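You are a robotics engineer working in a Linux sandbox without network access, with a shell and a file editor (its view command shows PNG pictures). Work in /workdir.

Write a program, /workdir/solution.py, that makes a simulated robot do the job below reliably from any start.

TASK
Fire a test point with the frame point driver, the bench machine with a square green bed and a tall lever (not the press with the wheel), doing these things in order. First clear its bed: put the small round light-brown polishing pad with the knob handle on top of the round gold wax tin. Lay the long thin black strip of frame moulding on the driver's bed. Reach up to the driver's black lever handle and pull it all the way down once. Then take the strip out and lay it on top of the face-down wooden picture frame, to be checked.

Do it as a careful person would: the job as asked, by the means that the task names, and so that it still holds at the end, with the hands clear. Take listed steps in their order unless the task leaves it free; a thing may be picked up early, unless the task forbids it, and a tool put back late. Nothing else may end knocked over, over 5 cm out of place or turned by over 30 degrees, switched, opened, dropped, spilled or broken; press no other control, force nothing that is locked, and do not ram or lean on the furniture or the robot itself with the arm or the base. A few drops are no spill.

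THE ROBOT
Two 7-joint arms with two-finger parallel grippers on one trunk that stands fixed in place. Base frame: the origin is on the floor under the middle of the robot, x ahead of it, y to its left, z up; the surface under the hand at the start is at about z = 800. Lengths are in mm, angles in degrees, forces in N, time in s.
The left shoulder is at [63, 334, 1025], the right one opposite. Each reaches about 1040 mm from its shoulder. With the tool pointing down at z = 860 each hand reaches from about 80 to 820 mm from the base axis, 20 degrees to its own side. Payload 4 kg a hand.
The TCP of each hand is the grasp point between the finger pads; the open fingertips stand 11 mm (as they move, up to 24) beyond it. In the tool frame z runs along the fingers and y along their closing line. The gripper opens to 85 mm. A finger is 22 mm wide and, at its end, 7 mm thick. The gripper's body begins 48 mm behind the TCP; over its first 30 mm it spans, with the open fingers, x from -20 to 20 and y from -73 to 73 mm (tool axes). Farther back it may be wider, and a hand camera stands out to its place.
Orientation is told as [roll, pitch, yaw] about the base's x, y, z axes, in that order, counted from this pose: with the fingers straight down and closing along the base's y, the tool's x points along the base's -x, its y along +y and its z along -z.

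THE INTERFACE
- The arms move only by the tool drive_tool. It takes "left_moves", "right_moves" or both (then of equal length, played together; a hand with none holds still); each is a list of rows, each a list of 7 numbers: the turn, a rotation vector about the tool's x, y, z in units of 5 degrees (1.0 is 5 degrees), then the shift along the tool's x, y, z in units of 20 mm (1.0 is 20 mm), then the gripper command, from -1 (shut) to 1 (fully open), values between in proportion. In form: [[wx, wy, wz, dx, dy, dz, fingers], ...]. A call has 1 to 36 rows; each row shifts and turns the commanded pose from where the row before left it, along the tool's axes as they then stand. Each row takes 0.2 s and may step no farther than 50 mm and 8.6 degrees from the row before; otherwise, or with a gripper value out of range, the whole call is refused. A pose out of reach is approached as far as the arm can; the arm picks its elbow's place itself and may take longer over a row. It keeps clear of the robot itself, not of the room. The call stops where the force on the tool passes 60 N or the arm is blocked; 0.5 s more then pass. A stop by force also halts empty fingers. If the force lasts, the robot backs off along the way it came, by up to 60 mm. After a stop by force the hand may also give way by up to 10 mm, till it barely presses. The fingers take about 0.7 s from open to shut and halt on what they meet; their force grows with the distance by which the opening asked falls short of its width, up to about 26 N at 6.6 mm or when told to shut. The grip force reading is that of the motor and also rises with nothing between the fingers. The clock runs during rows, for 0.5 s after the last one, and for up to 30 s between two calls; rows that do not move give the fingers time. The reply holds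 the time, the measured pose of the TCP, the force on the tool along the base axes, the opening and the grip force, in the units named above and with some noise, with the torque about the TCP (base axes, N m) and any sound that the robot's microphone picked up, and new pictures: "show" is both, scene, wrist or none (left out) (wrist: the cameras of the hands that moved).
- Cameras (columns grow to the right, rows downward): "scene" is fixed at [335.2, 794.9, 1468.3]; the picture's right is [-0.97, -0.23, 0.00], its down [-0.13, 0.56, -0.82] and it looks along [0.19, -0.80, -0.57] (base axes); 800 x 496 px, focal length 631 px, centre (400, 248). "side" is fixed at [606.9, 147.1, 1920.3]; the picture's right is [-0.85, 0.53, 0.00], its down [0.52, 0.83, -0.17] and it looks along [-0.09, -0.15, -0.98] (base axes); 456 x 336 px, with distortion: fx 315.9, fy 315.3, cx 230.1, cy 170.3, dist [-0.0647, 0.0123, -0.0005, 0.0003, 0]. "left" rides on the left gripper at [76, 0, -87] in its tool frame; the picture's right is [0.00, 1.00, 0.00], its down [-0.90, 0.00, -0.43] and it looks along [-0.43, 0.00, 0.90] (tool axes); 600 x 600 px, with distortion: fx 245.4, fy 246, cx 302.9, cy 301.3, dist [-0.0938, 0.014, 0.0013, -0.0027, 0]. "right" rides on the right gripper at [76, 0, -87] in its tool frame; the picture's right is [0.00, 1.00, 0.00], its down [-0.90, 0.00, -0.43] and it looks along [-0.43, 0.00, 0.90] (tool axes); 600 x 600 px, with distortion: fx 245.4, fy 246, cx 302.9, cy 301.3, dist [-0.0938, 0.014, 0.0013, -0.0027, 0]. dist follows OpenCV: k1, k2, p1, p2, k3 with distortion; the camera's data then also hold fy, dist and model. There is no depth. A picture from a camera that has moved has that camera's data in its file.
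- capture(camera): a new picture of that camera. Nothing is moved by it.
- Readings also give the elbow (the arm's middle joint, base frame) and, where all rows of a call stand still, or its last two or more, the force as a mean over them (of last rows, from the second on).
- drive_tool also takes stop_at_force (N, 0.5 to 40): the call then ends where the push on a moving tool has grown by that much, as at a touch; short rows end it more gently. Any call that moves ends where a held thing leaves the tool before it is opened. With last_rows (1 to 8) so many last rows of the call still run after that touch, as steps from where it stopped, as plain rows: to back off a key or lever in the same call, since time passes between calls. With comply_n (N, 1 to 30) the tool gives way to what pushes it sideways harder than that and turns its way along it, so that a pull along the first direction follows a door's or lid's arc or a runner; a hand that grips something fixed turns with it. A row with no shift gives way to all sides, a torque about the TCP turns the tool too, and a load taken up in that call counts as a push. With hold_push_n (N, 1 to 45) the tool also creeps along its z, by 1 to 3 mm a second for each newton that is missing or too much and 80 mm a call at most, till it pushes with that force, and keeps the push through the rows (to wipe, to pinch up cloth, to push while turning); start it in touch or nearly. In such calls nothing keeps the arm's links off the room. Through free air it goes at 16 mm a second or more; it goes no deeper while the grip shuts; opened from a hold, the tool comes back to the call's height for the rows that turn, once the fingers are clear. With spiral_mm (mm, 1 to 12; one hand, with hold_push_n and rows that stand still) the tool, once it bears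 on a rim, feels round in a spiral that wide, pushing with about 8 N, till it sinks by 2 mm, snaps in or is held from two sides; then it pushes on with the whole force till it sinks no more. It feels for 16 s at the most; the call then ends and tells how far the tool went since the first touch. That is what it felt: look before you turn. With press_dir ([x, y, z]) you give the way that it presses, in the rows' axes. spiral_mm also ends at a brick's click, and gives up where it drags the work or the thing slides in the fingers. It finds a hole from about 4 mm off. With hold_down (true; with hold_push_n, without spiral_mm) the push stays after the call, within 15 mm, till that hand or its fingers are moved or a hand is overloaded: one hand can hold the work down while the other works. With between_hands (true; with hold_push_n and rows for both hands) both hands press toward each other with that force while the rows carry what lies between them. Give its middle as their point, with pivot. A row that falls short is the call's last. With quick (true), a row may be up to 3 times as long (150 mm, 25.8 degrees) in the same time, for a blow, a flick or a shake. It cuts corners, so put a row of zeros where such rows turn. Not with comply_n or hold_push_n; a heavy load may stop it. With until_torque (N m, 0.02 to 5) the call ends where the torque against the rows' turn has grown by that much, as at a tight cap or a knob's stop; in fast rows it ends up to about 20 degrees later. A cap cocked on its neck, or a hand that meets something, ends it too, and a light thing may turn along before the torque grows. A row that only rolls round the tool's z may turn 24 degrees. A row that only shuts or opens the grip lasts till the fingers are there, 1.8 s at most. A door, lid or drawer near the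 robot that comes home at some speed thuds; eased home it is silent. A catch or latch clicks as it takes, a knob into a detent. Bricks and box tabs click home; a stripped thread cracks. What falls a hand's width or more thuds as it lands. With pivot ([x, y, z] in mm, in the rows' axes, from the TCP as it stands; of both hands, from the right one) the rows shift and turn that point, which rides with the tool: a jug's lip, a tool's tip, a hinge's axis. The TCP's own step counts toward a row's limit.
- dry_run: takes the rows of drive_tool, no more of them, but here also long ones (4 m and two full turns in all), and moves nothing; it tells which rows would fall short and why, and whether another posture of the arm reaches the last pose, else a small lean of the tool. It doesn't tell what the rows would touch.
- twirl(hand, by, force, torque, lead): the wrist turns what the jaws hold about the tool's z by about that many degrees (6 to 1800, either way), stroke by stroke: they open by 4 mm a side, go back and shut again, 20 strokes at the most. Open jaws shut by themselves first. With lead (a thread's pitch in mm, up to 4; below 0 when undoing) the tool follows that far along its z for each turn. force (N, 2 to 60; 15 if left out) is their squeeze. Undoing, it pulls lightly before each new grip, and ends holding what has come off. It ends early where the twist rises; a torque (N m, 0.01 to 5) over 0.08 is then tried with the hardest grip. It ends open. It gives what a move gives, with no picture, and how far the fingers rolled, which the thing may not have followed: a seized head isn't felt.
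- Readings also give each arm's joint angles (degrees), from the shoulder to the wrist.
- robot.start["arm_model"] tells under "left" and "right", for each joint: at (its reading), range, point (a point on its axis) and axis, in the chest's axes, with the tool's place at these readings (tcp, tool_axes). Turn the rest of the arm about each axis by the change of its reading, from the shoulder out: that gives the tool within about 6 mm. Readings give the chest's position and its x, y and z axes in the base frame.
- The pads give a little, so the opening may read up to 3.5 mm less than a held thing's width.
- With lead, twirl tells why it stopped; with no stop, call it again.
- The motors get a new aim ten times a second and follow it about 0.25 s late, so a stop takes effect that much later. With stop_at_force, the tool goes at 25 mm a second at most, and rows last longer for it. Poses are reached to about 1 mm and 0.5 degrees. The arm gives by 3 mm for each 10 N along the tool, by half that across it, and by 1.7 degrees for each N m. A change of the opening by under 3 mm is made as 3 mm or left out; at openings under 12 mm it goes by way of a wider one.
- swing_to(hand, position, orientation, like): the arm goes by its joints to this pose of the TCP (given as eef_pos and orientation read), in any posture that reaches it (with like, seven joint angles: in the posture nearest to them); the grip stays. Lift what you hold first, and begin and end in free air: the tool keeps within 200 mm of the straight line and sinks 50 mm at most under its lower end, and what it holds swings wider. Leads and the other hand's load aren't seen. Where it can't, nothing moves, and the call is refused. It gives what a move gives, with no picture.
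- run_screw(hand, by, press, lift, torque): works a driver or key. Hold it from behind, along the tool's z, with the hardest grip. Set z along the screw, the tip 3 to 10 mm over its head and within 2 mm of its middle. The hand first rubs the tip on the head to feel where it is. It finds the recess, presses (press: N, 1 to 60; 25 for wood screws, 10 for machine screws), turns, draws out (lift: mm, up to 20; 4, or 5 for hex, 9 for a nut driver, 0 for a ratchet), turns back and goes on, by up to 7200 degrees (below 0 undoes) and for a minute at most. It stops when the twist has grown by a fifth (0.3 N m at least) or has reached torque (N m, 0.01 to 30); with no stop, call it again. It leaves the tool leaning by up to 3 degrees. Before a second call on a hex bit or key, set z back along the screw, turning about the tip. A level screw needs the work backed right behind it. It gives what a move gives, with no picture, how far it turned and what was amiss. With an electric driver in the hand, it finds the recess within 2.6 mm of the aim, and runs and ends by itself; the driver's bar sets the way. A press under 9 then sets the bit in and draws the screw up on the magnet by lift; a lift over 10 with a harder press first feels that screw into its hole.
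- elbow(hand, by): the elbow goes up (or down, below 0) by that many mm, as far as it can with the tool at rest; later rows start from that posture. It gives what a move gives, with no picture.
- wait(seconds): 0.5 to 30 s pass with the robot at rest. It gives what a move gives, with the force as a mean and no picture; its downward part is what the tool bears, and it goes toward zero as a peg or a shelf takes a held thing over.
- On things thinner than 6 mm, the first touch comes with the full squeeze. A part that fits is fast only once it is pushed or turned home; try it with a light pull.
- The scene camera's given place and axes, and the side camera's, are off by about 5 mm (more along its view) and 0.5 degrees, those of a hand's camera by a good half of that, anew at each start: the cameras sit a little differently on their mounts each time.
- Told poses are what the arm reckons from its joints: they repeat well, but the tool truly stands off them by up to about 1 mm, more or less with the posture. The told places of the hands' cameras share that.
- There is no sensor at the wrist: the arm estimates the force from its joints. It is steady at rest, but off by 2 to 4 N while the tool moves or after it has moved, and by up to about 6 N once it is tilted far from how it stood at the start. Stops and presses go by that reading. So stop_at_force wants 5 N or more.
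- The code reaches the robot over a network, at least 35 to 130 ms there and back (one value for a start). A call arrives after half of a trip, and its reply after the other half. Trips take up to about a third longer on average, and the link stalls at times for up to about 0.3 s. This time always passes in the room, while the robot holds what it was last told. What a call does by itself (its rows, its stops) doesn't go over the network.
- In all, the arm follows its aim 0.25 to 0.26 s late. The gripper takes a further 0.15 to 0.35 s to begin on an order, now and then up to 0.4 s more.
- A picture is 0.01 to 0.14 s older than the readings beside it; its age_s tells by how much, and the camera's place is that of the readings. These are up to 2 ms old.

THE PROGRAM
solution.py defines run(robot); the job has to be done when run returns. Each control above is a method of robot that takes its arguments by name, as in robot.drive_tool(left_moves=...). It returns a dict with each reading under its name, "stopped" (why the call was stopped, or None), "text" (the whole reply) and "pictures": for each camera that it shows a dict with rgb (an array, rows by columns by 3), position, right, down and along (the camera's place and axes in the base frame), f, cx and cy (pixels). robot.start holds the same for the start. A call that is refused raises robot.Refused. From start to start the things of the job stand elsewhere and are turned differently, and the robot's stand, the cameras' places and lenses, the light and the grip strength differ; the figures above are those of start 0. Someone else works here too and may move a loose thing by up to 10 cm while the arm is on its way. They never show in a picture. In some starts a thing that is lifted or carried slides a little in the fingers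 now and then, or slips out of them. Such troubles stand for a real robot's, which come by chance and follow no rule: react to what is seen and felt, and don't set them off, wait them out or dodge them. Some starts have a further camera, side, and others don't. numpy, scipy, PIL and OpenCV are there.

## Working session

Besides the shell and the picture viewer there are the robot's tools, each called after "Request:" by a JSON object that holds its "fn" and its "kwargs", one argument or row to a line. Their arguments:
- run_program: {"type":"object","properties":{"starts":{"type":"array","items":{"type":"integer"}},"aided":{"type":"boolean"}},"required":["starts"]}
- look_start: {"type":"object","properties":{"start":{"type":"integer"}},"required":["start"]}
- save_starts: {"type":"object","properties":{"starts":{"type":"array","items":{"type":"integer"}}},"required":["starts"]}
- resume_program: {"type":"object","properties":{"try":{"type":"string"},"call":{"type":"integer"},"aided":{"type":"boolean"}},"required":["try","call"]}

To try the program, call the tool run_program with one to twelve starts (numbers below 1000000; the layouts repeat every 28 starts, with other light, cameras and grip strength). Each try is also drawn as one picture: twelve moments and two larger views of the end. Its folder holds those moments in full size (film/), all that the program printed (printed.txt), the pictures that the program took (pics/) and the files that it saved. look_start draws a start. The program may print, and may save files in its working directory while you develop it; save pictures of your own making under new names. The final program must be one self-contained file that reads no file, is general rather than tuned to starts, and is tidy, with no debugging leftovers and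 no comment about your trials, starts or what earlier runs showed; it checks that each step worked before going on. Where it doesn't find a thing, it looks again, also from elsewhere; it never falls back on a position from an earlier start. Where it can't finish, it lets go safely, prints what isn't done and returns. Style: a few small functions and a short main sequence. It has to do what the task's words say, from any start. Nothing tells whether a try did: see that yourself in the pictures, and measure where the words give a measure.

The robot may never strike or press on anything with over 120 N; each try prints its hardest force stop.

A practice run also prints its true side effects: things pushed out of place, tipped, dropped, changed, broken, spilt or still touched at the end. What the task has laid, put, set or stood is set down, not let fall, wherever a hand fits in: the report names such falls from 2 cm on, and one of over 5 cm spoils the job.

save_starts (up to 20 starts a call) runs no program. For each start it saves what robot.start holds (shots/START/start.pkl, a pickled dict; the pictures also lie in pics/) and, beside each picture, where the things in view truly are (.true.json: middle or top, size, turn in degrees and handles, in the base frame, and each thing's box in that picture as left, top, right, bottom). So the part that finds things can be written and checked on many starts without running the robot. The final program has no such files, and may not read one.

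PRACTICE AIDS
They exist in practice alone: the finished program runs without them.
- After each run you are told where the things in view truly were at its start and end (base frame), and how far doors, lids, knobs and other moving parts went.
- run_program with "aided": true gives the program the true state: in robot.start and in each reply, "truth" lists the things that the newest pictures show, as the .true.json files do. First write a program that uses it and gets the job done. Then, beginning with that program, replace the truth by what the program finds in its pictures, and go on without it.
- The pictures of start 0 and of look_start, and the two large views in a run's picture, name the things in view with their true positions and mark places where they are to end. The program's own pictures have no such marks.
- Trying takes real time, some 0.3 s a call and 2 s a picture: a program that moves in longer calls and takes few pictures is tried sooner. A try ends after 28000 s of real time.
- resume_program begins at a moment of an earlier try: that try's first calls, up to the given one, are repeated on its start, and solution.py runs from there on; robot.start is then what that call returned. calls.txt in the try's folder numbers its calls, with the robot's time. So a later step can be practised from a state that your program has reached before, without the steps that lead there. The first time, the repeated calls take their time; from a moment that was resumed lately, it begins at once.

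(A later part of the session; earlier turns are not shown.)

View /workdir/runs/036_start263/film.png

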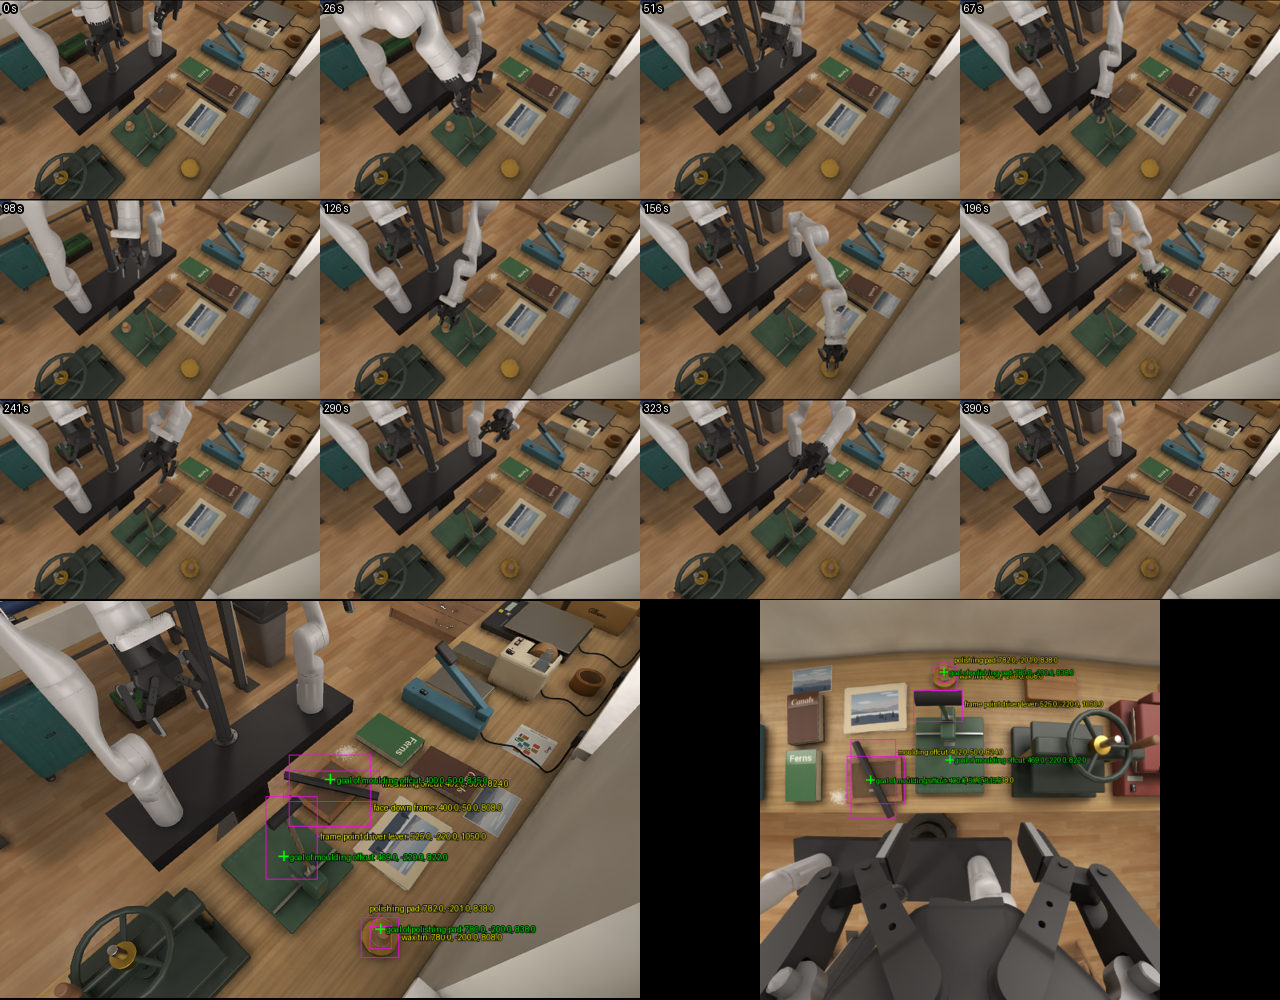

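Request:
{"fn": "run_program", "kwargs": {
  "starts": [264,266,267,268,269,271,272,274,275,277,278,279]
}}

```text
start 264: the program ran to its end; ended at 292 s after 112 calls; force stops 0; side effects: none; picture: runs/037_start264/film.png
truly, at the start (base frame, mm): polishing pad middle [360.0, -250.0, 847.0], turned 90.0 degrees; wax tin middle [730.0, -200.0, 808.0], turned 90.0 degrees; moulding offcut middle [548.0, 211.0, 808.0], turned 90.0 degrees; frame point driver bed top [419.0, -220.0, 822.0], turned -90.0 degrees; frame point driver lever middle [475.0, -220.0, 1050.0], turned to -0.0 degrees (shut 0.0, open 62.0); face-down frame middle [350.0, 50.0, 808.0], turned -88.0 degrees; bag sealer arm middle [424.0, 588.0, 959.0], turned to -0.0 degrees (shut 0.0, open 28.0); warped book middle [370.0, 330.0, 815.0], turned -90.0 degrees; bag sealer power switch middle [350.0, 542.0, 870.0], turned to -7.0 degrees (shut -7.0, open 7.0); warped book middle [590.0, 330.0, 815.0], turned -86.0 degrees; bag sealer middle [430.0, 630.0, 847.0], turned -90.0 degrees; frame point driver ram middle [482.0, -220.0, 863.0], slid to -0.0 (shut 0.0, open 30.0)
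truly, at the end (base frame, mm): polishing pad middle [735.0, -200.0, 838.0], turned 99.0 degrees; wax tin middle [730.0, -200.0, 808.0], turned 90.0 degrees; moulding offcut middle [350.0, 51.0, 824.0], turned -34.0 degrees; frame point driver bed top [419.0, -220.0, 822.0], turned -90.0 degrees; frame point driver lever middle [475.0, -220.0, 1050.0], turned to -0.0 degrees (shut 0.0, open 62.0); face-down frame middle [350.0, 50.0, 808.0], turned -88.0 degrees; book press wheel middle [410.0, -607.0, 1024.0], turned to 0.0 degrees (shut 0.0, open 1800.0); frame point driver ram middle [482.0, -220.0, 863.0], slid to -0.0 (shut 0.0, open 30.0)
truly, parts that move: frame point driver lever turns from 0 (shut) to 62 (open) degrees: -0 at the start, -0 to 62 on the way, -0 at the end; bag sealer arm turns from 0 (shut) to 28 (open) degrees: -0 at the start, -0 to -0 on the way, -0 at the end; bag sealer power switch turns from -7 (shut) to 7 (open) degrees: -7 at the start, -7 to -7 on the way, -7 at the end; frame point driver ram slides from 0 (shut) to 30 (open) mm: -0 at the start, -0 to 14.3 on the way, -0 at the end; book press wheel turns from 0 (shut) to 1800 (open) degrees: 0 at the start, 0 to 0 on the way, 0 at the end; book press platen slides from 0 (shut) to 60 (open) mm: -0 at the start, -0 to -0 on the way, -0 at the end
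Done: the point is fired, the pad is on the tin and the strip lies on the frame.

start 266: the program ran to its end; ended at 358 s after 129 calls; force stops 0; side effects: none; picture: runs/037_start266/film.png
truly, at the start (base frame, mm): polishing pad middle [510.0, -300.0, 847.0], turned 90.0 degrees; wax tin middle [880.0, -250.0, 808.0], turned 90.0 degrees; moulding offcut middle [698.0, 161.0, 808.0], turned 90.0 degrees; frame point driver bed top [569.0, -270.0, 822.0], turned -90.0 degrees; frame point driver lever middle [625.0, -270.0, 1050.0], turned to -0.0 degrees (shut 0.0, open 62.0); face-down frame middle [500.0, 0.0, 808.0], turned -88.0 degrees; bag sealer power switch middle [500.0, 492.0, 870.0], turned to -7.0 degrees (shut -7.0, open 7.0); bag sealer arm middle [574.0, 538.0, 959.0], turned to -0.0 degrees (shut 0.0, open 28.0); warped book middle [520.0, 280.0, 815.0], turned -90.0 degrees; bag sealer middle [580.0, 580.0, 847.0], turned -90.0 degrees
truly, at the end (base frame, mm): polishing pad middle [879.0, -244.0, 838.0], turned 108.0 degrees; wax tin middle [880.0, -250.0, 808.0], turned 90.0 degrees; moulding offcut middle [503.0, 4.0, 824.0], turned -44.0 degrees; frame point driver bed top [569.0, -270.0, 822.0], turned -90.0 degrees; frame point driver lever middle [625.0, -270.0, 1050.0], turned to -0.0 degrees (shut 0.0, open 62.0); face-down frame middle [500.0, 0.0, 808.0], turned -88.0 degrees
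truly, parts that move: frame point driver lever turns from 0 (shut) to 62 (open) degrees: -0 at the start, -0 to 62 on the way, -0 at the end; bag sealer power switch turns from -7 (shut) to 7 (open) degrees: -7 at the start, -7 to -7 on the way, -7 at the end; bag sealer arm turns from 0 (shut) to 28 (open) degrees: -0 at the start, -0 to -0 on the way, -0 at the end; frame point driver ram slides from 0 (shut) to 30 (open) mm: -0 at the start, -0 to 14.3 on the way, -0 at the end; book press wheel turns from 0 (shut) to 1800 (open) degrees: 0 at the start, 0 to 0 on the way, 0 at the end; book press platen slides from 0 (shut) to 60 (open) mm: -0 at the start, -0 to -0 on the way, -0 at the end
load strip: the strip slipped out of the fingers
Done: the point is fired, the pad is on the tin and the strip lies on the frame.

start 267: the program ran to its end; ended at 323 s after 113 calls; force stops 0; side effects: none; picture: runs/037_start267/film.png
truly, at the start (base frame, mm): polishing pad middle [510.0, -350.0, 847.0], turned 90.0 degrees; wax tin middle [880.0, -300.0, 808.0], turned 90.0 degrees; moulding offcut middle [698.0, 111.0, 808.0], turned 90.0 degrees; frame point driver bed top [569.0, -320.0, 822.0], turned -90.0 degrees; frame point driver lever middle [625.0, -320.0, 1050.0], turned to -0.0 degrees (shut 0.0, open 62.0); face-down frame middle [500.0, -50.0, 808.0], turned -88.0 degrees; bag sealer arm middle [574.0, 488.0, 959.0], turned to -0.0 degrees (shut 0.0, open 28.0); bag sealer power switch middle [500.0, 442.0, 870.0], turned to -7.0 degrees (shut -7.0, open 7.0); warped book middle [520.0, 230.0, 815.0], turned -90.0 degrees; bag sealer middle [580.0, 530.0, 847.0], turned -90.0 degrees
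truly, at the end (base frame, mm): polishing pad middle [880.0, -301.0, 838.0], turned 139.0 degrees; wax tin middle [880.0, -300.0, 808.0], turned 90.0 degrees; moulding offcut middle [499.0, -50.0, 824.0], turned -36.0 degrees; frame point driver bed top [569.0, -320.0, 822.0], turned -90.0 degrees; frame point driver lever middle [625.0, -320.0, 1050.0], turned to -0.0 degrees (shut 0.0, open 62.0); face-down frame middle [500.0, -50.0, 808.0], turned -88.0 degrees
truly, parts that move: frame point driver lever turns from 0 (shut) to 62 (open) degrees: -0 at the start, -0 to 62 on the way, -0 at the end; bag sealer arm turns from 0 (shut) to 28 (open) degrees: -0 at the start, -0 to -0 on the way, -0 at the end; bag sealer power switch turns from -7 (shut) to 7 (open) degrees: -7 at the start, -7 to -7 on the way, -7 at the end; frame point driver ram slides from 0 (shut) to 30 (open) mm: -0 at the start, -0 to 14.3 on the way, -0 at the end; book press wheel turns from 0 (shut) to 1800 (open) degrees: 0 at the start, 0 to 0 on the way, 0 at the end; book press platen slides from 0 (shut) to 60 (open) mm: -0 at the start, -0 to -0 on the way, -0 at the end
Done: the point is fired, the pad is on the tin and the strip lies on the frame.

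start 268: the program ran to its end; ended at 290 s after 112 calls; force stops 0; side effects: none; picture: runs/037_start268/film.png
truly, at the start (base frame, mm): polishing pad middle [410.0, -150.0, 847.0], turned 90.0 degrees; wax tin middle [780.0, -100.0, 808.0], turned 90.0 degrees; moulding offcut middle [598.0, 311.0, 808.0], turned 90.0 degrees; frame point driver bed top [469.0, -120.0, 822.0], turned -90.0 degrees; frame point driver lever middle [525.0, -120.0, 1050.0], turned to -0.0 degrees (shut 0.0, open 62.0); face-down frame middle [400.0, 150.0, 808.0], turned -88.0 degrees; book press wheel middle [460.0, -507.0, 1024.0], turned to 0.0 degrees (shut 0.0, open 1800.0)
truly, at the end (base frame, mm): polishing pad middle [780.0, -102.0, 838.0], turned 119.0 degrees; wax tin middle [780.0, -100.0, 808.0], turned 90.0 degrees; moulding offcut middle [399.0, 151.0, 824.0], turned -34.0 degrees; frame point driver bed top [469.0, -120.0, 822.0], turned -90.0 degrees; frame point driver lever middle [525.0, -120.0, 1050.0], turned to -0.0 degrees (shut 0.0, open 62.0); face-down frame middle [400.0, 150.0, 808.0], turned -88.0 degrees; book press wheel middle [460.0, -507.0, 1024.0], turned to 0.0 degrees (shut 0.0, open 1800.0)
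truly, parts that move: frame point driver lever turns from 0 (shut) to 62 (open) degrees: -0 at the start, -0 to 62 on the way, -0 at the end; book press wheel turns from 0 (shut) to 1800 (open) degrees: 0 at the start, 0 to 0 on the way, 0 at the end; frame point driver ram slides from 0 (shut) to 30 (open) mm: -0 at the start, -0 to 14.3 on the way, -0 at the end; book press platen slides from 0 (shut) to 60 (open) mm: -0 at the start, -0 to -0 on the way, -0 at the end; bag sealer power switch turns from -7 (shut) to 7 (open) degrees: -7 at the start, -7 to -7 on the way, -7 at the end; bag sealer arm turns from 0 (shut) to 28 (open) degrees: -0 at the start, -0 to -0 on the way, -0 at the end
Done: the point is fired, the pad is on the tin and the strip lies on the frame.

start 269: the program ran to its end; ended at 284 s after 113 calls; force stops 0; side effects: none; picture: runs/037_start269/film.png
truly, at the start (base frame, mm): polishing pad middle [460.0, -250.0, 847.0], turned 90.0 degrees; wax tin middle [830.0, -200.0, 808.0], turned 90.0 degrees; moulding offcut middle [648.0, 211.0, 808.0], turned 90.0 degrees; frame point driver bed top [519.0, -220.0, 822.0], turned -90.0 degrees; frame point driver lever middle [575.0, -220.0, 1050.0], turned to -0.0 degrees (shut 0.0, open 62.0); face-down frame middle [450.0, 50.0, 808.0], turned -88.0 degrees; warped book middle [470.0, 330.0, 815.0], turned -90.0 degrees; bag sealer arm middle [524.0, 588.0, 959.0], turned to -0.0 degrees (shut 0.0, open 28.0); bag sealer power switch middle [450.0, 542.0, 870.0], turned to -7.0 degrees (shut -7.0, open 7.0); bag sealer middle [530.0, 630.0, 847.0], turned -90.0 degrees; warped book middle [690.0, 330.0, 815.0], turned -86.0 degrees
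truly, at the end (base frame, mm): polishing pad middle [836.0, -202.0, 838.0], turned 129.0 degrees; wax tin middle [830.0, -200.0, 808.0], turned 90.0 degrees; moulding offcut middle [450.0, 50.0, 824.0], turned -36.0 degrees; frame point driver bed top [519.0, -220.0, 822.0], turned -90.0 degrees; frame point driver lever middle [575.0, -220.0, 1050.0], turned to -0.0 degrees (shut 0.0, open 62.0); face-down frame middle [450.0, 50.0, 808.0], turned -88.0 degrees
truly, parts that move: frame point driver lever turns from 0 (shut) to 62 (open) degrees: -0 at the start, -0 to 62 on the way, -0 at the end; bag sealer arm turns from 0 (shut) to 28 (open) degrees: -0 at the start, -0 to -0 on the way, -0 at the end; bag sealer power switch turns from -7 (shut) to 7 (open) degrees: -7 at the start, -7 to -7 on the way, -7 at the end; frame point driver ram slides from 0 (shut) to 30 (open) mm: -0 at the start, -0 to 14.3 on the way, -0 at the end; book press wheel turns from 0 (shut) to 1800 (open) degrees: 0 at the start, 0 to 0 on the way, 0 at the end; book press platen slides from 0 (shut) to 60 (open) mm: -0 at the start, -0 to -0 on the way, -0 at the end
Done: the point is fired, the pad is on the tin and the strip lies on the frame.

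start 271: the program ran to its end; ended at 309 s after 112 calls; force stops 0; side effects: none; picture: runs/037_start271/film.png
truly, at the start (base frame, mm): polishing pad middle [410.0, -200.0, 847.0], turned 90.0 degrees; wax tin middle [780.0, -150.0, 808.0], turned 90.0 degrees; moulding offcut middle [598.0, 261.0, 808.0], turned 90.0 degrees; frame point driver bed top [469.0, -170.0, 822.0], turned -90.0 degrees; frame point driver lever middle [525.0, -170.0, 1050.0], turned to -0.0 degrees (shut 0.0, open 62.0); face-down frame middle [400.0, 100.0, 808.0], turned -88.0 degrees; warped book middle [420.0, 380.0, 815.0], turned -90.0 degrees; bag sealer arm middle [474.0, 638.0, 959.0], turned to -0.0 degrees (shut 0.0, open 28.0); bag sealer power switch middle [400.0, 592.0, 870.0], turned to -7.0 degrees (shut -7.0, open 7.0); warped book middle [640.0, 380.0, 815.0], turned -86.0 degrees; frame point driver ram middle [532.0, -170.0, 863.0], slid to -0.0 (shut 0.0, open 30.0)
truly, at the end (base frame, mm): polishing pad middle [783.0, -149.0, 838.0], turned 120.0 degrees; wax tin middle [780.0, -150.0, 808.0], turned 90.0 degrees; moulding offcut middle [401.0, 100.0, 824.0], turned -33.0 degrees; frame point driver bed top [469.0, -170.0, 822.0], turned -90.0 degrees; frame point driver lever middle [525.0, -170.0, 1050.0], turned to -0.0 degrees (shut 0.0, open 62.0); face-down frame middle [400.0, 100.0, 808.0], turned -88.0 degrees; book press wheel middle [460.0, -557.0, 1024.0], turned to 0.0 degrees (shut 0.0, open 1800.0)
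truly, parts that move: frame point driver lever turns from 0 (shut) to 62 (open) degrees: -0 at the start, -0 to 62 on the way, -0 at the end; bag sealer arm turns from 0 (shut) to 28 (open) degrees: -0 at the start, -0 to -0 on the way, -0 at the end; bag sealer power switch turns from -7 (shut) to 7 (open) degrees: -7 at the start, -7 to -7 on the way, -7 at the end; frame point driver ram slides from 0 (shut) to 30 (open) mm: -0 at the start, -0 to 14.3 on the way, -0 at the end; book press wheel turns from 0 (shut) to 1800 (open) degrees: 0 at the start, 0 to 0 on the way, 0 at the end; book press platen slides from 0 (shut) to 60 (open) mm: -0 at the start, -0 to -0 on the way, -0 at the end
Done: the point is fired, the pad is on the tin and the strip lies on the frame.

start 272: the program ran to its end; ended at 293 s after 112 calls; force stops 0; side effects: none; picture: runs/037_start272/film.png
truly, at the start (base frame, mm): polishing pad middle [410.0, -250.0, 847.0], turned 90.0 degrees; wax tin middle [780.0, -200.0, 808.0], turned 90.0 degrees; moulding offcut middle [598.0, 211.0, 808.0], turned 90.0 degrees; frame point driver bed top [469.0, -220.0, 822.0], turned -90.0 degrees; frame point driver lever middle [525.0, -220.0, 1050.0], turned to -0.0 degrees (shut 0.0, open 62.0); face-down frame middle [400.0, 50.0, 808.0], turned -88.0 degrees; warped book middle [420.0, 330.0, 815.0], turned -90.0 degrees; bag sealer arm middle [474.0, 588.0, 959.0], turned to -0.0 degrees (shut 0.0, open 28.0); bag sealer power switch middle [400.0, 542.0, 870.0], turned to -7.0 degrees (shut -7.0, open 7.0); warped book middle [640.0, 330.0, 815.0], turned -86.0 degrees; bag sealer middle [480.0, 630.0, 847.0], turned -90.0 degrees
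truly, at the end (base frame, mm): polishing pad middle [777.0, -198.0, 838.0], turned 125.0 degrees; wax tin middle [780.0, -200.0, 808.0], turned 90.0 degrees; moulding offcut middle [400.0, 53.0, 824.0], turned -36.0 degrees; frame point driver bed top [469.0, -220.0, 822.0], turned -90.0 degrees; frame point driver lever middle [525.0, -220.0, 1050.0], turned to -0.0 degrees (shut 0.0, open 62.0); face-down frame middle [400.0, 50.0, 808.0], turned -88.0 degrees
truly, parts that move: frame point driver lever turns from 0 (shut) to 62 (open) degrees: -0 at the start, -0 to 62 on the way, -0 at the end; bag sealer arm turns from 0 (shut) to 28 (open) degrees: -0 at the start, -0 to -0 on the way, -0 at the end; bag sealer power switch turns from -7 (shut) to 7 (open) degrees: -7 at the start, -7 to -7 on the way, -7 at the end; frame point driver ram slides from 0 (shut) to 30 (open) mm: -0 at the start, -0 to 14.3 on the way, -0 at the end; book press wheel turns from 0 (shut) to 1800 (open) degrees: 0 at the start, 0 to 0 on the way, 0 at the end; book press platen slides from 0 (shut) to 60 (open) mm: -0 at the start, -0 to -0 on the way, -0 at the end
Done: the point is fired, the pad is on the tin and the strip lies on the frame.

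start 274: the program ran to its end; ended at 282 s after 112 calls; force stops 0; side effects: none; picture: runs/037_start274/film.png
truly, at the start (base frame, mm): polishing pad middle [410.0, -250.0, 847.0], turned 90.0 degrees; wax tin middle [780.0, -200.0, 808.0], turned 90.0 degrees; moulding offcut middle [598.0, 211.0, 808.0], turned 90.0 degrees; frame point driver bed top [469.0, -220.0, 822.0], turned -90.0 degrees; frame point driver lever middle [525.0, -220.0, 1050.0], turned to -0.0 degrees (shut 0.0, open 62.0); face-down frame middle [400.0, 50.0, 808.0], turned -88.0 degrees
truly, at the end (base frame, mm): polishing pad middle [781.0, -198.0, 838.0], turned 115.0 degrees; wax tin middle [780.0, -200.0, 808.0], turned 90.0 degrees; moulding offcut middle [398.0, 51.0, 824.0], turned -34.0 degrees; frame point driver bed top [469.0, -220.0, 822.0], turned -90.0 degrees; frame point driver lever middle [525.0, -220.0, 1050.0], turned to -0.0 degrees (shut 0.0, open 62.0); face-down frame middle [400.0, 50.0, 808.0], turned -88.0 degrees
truly, parts that move: frame point driver lever turns from 0 (shut) to 62 (open) degrees: -0 at the start, -0 to 62 on the way, -0 at the end; bag sealer arm turns from 0 (shut) to 28 (open) degrees: -0 at the start, -0 to -0 on the way, -0 at the end; frame point driver ram slides from 0 (shut) to 30 (open) mm: -0 at the start, -0 to 14.3 on the way, -0 at the end; book press wheel turns from 0 (shut) to 1800 (open) degrees: 0 at the start, 0 to 0 on the way, 0 at the end; book press platen slides from 0 (shut) to 60 (open) mm: -0 at the start, -0 to -0 on the way, -0 at the end; bag sealer power switch turns from -7 (shut) to 7 (open) degrees: -7 at the start, -7 to -7 on the way, -7 at the end
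Done: the point is fired, the pad is on the tin and the strip lies on the frame.

start 275: the program ran to its end; ended at 432 s after 155 calls; force stops 0; side effects: none; picture: runs/037_start275/film.png
truly, at the start (base frame, mm): polishing pad middle [510.0, -300.0, 847.0], turned 90.0 degrees; wax tin middle [880.0, -250.0, 808.0], turned 90.0 degrees; moulding offcut middle [698.0, 161.0, 808.0], turned 90.0 degrees; frame point driver bed top [569.0, -270.0, 822.0], turned -90.0 degrees; frame point driver lever middle [625.0, -270.0, 1050.0], turned to -0.0 degrees (shut 0.0, open 62.0); face-down frame middle [500.0, 0.0, 808.0], turned -88.0 degrees
truly, at the end (base frame, mm): polishing pad middle [880.0, -248.0, 838.0], turned 111.0 degrees; wax tin middle [880.0, -250.0, 808.0], turned 90.0 degrees; moulding offcut middle [502.0, 3.0, 824.0], turned -38.0 degrees; frame point driver bed top [569.0, -270.0, 822.0], turned -90.0 degrees; frame point driver lever middle [625.0, -270.0, 1050.0], turned to -0.0 degrees (shut 0.0, open 62.0); face-down frame middle [500.0, 0.0, 808.0], turned -88.0 degrees
truly, parts that move: frame point driver lever turns from 0 (shut) to 62 (open) degrees: -0 at the start, -0 to 62 on the way, -0 at the end; bag sealer arm turns from 0 (shut) to 28 (open) degrees: -0 at the start, -0 to -0 on the way, -0 at the end; bag sealer power switch turns from -7 (shut) to 7 (open) degrees: -7 at the start, -7 to -7 on the way, -7 at the end; frame point driver ram slides from 0 (shut) to 30 (open) mm: -0 at the start, -0 to 14.3 on the way, -0 at the end; book press wheel turns from 0 (shut) to 1800 (open) degrees: 0 at the start, 0 to 0 on the way, 0 at the end; book press platen slides from 0 (shut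) to 60 (open) mm: -0 at the start, -0 to -0 on the way, -0 at the end
clear bed: the polishing pad slipped out of the fingers
load strip: the strip has moved
load strip: the strip slipped out of the fingers
Done: the point is fired, the pad is on the tin and the strip lies on the frame.

start 277: the program ran to its end; ended at 326 s after 129 calls; force stops 0; side effects: none; picture: runs/037_start277/film.png
truly, at the start (base frame, mm): polishing pad middle [460.0, -250.0, 847.0], turned 90.0 degrees; wax tin middle [830.0, -200.0, 808.0], turned 90.0 degrees; moulding offcut middle [648.0, 211.0, 808.0], turned 90.0 degrees; frame point driver bed top [519.0, -220.0, 822.0], turned -90.0 degrees; frame point driver lever middle [575.0, -220.0, 1050.0], turned to -0.0 degrees (shut 0.0, open 62.0); face-down frame middle [450.0, 50.0, 808.0], turned -88.0 degrees; warped book middle [470.0, 330.0, 815.0], turned -90.0 degrees; bag sealer arm middle [524.0, 588.0, 959.0], turned to -0.0 degrees (shut 0.0, open 28.0); bag sealer power switch middle [450.0, 542.0, 870.0], turned to -7.0 degrees (shut -7.0, open 7.0); bag sealer middle [530.0, 630.0, 847.0], turned -90.0 degrees; warped book middle [690.0, 330.0, 815.0], turned -86.0 degrees
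truly, at the end (base frame, mm): polishing pad middle [832.0, -200.0, 838.0], turned 131.0 degrees; wax tin middle [830.0, -200.0, 808.0], turned 90.0 degrees; moulding offcut middle [447.0, 47.0, 824.0], turned -37.0 degrees; frame point driver bed top [519.0, -220.0, 822.0], turned -90.0 degrees; frame point driver lever middle [575.0, -220.0, 1050.0], turned to -0.0 degrees (shut 0.0, open 62.0); face-down frame middle [450.0, 50.0, 808.0], turned -88.0 degrees
truly, parts that move: frame point driver lever turns from 0 (shut) to 62 (open) degrees: -0 at the start, -0 to 62 on the way, -0 at the end; bag sealer arm turns from 0 (shut) to 28 (open) degrees: -0 at the start, -0 to -0 on the way, -0 at the end; bag sealer power switch turns from -7 (shut) to 7 (open) degrees: -7 at the start, -7 to -7 on the way, -7 at the end; frame point driver ram slides from 0 (shut) to 30 (open) mm: -0 at the start, -0 to 14.3 on the way, -0 at the end; book press wheel turns from 0 (shut) to 1800 (open) degrees: 0 at the start, 0 to 0 on the way, 0 at the end; book press platen slides from 0 (shut) to 60 (open) mm: -0 at the start, -0 to -0 on the way, -0 at the end
load strip: the strip slipped out of the fingers
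Done: the point is fired, the pad is on the tin and the strip lies on the frame.

start 278: the program ran to its end; ended at 293 s after 113 calls; force stops 0; side effects: none; picture: runs/037_start278/film.png
truly, at the start (base frame, mm): polishing pad middle [410.0, -300.0, 847.0], turned 90.0 degrees; wax tin middle [780.0, -250.0, 808.0], turned 90.0 degrees; moulding offcut middle [598.0, 161.0, 808.0], turned 90.0 degrees; frame point driver bed top [469.0, -270.0, 822.0], turned -90.0 degrees; frame point driver lever middle [525.0, -270.0, 1050.0], turned to -0.0 degrees (shut 0.0, open 62.0); face-down frame middle [400.0, 0.0, 808.0], turned -88.0 degrees; bag sealer arm middle [474.0, 538.0, 959.0], turned to -0.0 degrees (shut 0.0, open 28.0); bag sealer power switch middle [400.0, 492.0, 870.0], turned to -7.0 degrees (shut -7.0, open 7.0); warped book middle [420.0, 280.0, 815.0], turned -90.0 degrees; bag sealer middle [480.0, 580.0, 847.0], turned -90.0 degrees; warped book middle [640.0, 280.0, 815.0], turned -86.0 degrees
truly, at the end (base frame, mm): polishing pad middle [787.0, -251.0, 838.0], turned 116.0 degrees; wax tin middle [780.0, -250.0, 808.0], turned 90.0 degrees; moulding offcut middle [405.0, 3.0, 824.0], turned -36.0 degrees; frame point driver bed top [469.0, -270.0, 822.0], turned -90.0 degrees; frame point driver lever middle [525.0, -270.0, 1050.0], turned to -0.0 degrees (shut 0.0, open 62.0); face-down frame middle [400.0, 0.0, 808.0], turned -88.0 degrees
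truly, parts that move: frame point driver lever turns from 0 (shut) to 62 (open) degrees: -0 at the start, -0 to 62 on the way, -0 at the end; bag sealer arm turns from 0 (shut) to 28 (open) degrees: -0 at the start, -0 to -0 on the way, -0 at the end; bag sealer power switch turns from -7 (shut) to 7 (open) degrees: -7 at the start, -7 to -7 on the way, -7 at the end; frame point driver ram slides from 0 (shut) to 30 (open) mm: -0 at the start, -0 to 14.3 on the way, -0 at the end; book press wheel turns from 0 (shut) to 1800 (open) degrees: 0 at the start, 0 to 0 on the way, 0 at the end; book press platen slides from 0 (shut) to 60 (open) mm: -0 at the start, -0 to -0 on the way, -0 at the end
Done: the point is fired, the pad is on the tin and the strip lies on the frame.

start 279: the program ran to its end; ended at 293 s after 113 calls; force stops 0; side effects: none; picture: runs/037_start279/film.png
truly, at the start (base frame, mm): polishing pad middle [410.0, -350.0, 847.0], turned 90.0 degrees; wax tin middle [780.0, -300.0, 808.0], turned 90.0 degrees; moulding offcut middle [598.0, 111.0, 808.0], turned 90.0 degrees; frame point driver bed top [469.0, -320.0, 822.0], turned -90.0 degrees; frame point driver lever middle [525.0, -320.0, 1050.0], turned to -0.0 degrees (shut 0.0, open 62.0); face-down frame middle [400.0, -50.0, 808.0], turned -88.0 degrees; bag sealer arm middle [474.0, 488.0, 959.0], turned to -0.0 degrees (shut 0.0, open 28.0); bag sealer power switch middle [400.0, 442.0, 870.0], turned to -7.0 degrees (shut -7.0, open 7.0); warped book middle [420.0, 230.0, 815.0], turned -90.0 degrees; bag sealer middle [480.0, 530.0, 847.0], turned -90.0 degrees; warped book middle [640.0, 230.0, 815.0], turned -86.0 degrees
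truly, at the end (base frame, mm): polishing pad middle [783.0, -301.0, 838.0], turned 107.0 degrees; wax tin middle [780.0, -300.0, 808.0], turned 90.0 degrees; moulding offcut middle [399.0, -52.0, 824.0], turned -35.0 degrees; frame point driver bed top [469.0, -320.0, 822.0], turned -90.0 degrees; frame point driver lever middle [525.0, -320.0, 1050.0], turned to -0.0 degrees (shut 0.0, open 62.0); face-down frame middle [400.0, -50.0, 808.0], turned -88.0 degrees; bag sealer arm middle [474.0, 488.0, 959.0], turned to -0.0 degrees (shut 0.0, open 28.0)
truly, parts that move: frame point driver lever turns from 0 (shut) to 62 (open) degrees: -0 at the start, -0 to 62 on the way, -0 at the end; bag sealer arm turns from 0 (shut) to 28 (open) degrees: -0 at the start, -0 to -0 on the way, -0 at the end; bag sealer power switch turns from -7 (shut) to 7 (open) degrees: -7 at the start, -7 to -7 on the way, -7 at the end; frame point driver ram slides from 0 (shut) to 30 (open) mm: -0 at the start, -0 to 14.3 on the way, -0 at the end; book press wheel turns from 0 (shut) to 1800 (open) degrees: 0 at the start, 0 to 0 on the way, 0 at the end; book press platen slides from 0 (shut) to 60 (open) mm: -0 at the start, -0 to -0 on the way, -0 at the end
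Done: the point is fired, the pad is on the tin and the strip lies on the frame.
```

```bash
cd /workdir; cmp solution.py runs/037_start279/solution.py && cmp solution.py runs/036_start252/solution.py && echo same; cat runs/03[67]_start*/printed.txt | sort | uniq -c; grep -l slipped runs/03[67]_start*/printed.txt | wc -l; grep -n -i -E 'trial|start [0-9]|debug|todo' solution.py
```

```text
same
     24 Done: the point is fired, the pad is on the tin and the strip lies on the frame.
      1 clear bed: the polishing pad has moved
      3 clear bed: the polishing pad slipped out of the fingers
      1 load strip: the strip has moved
      4 load strip: the strip slipped out of the fingers
5
```

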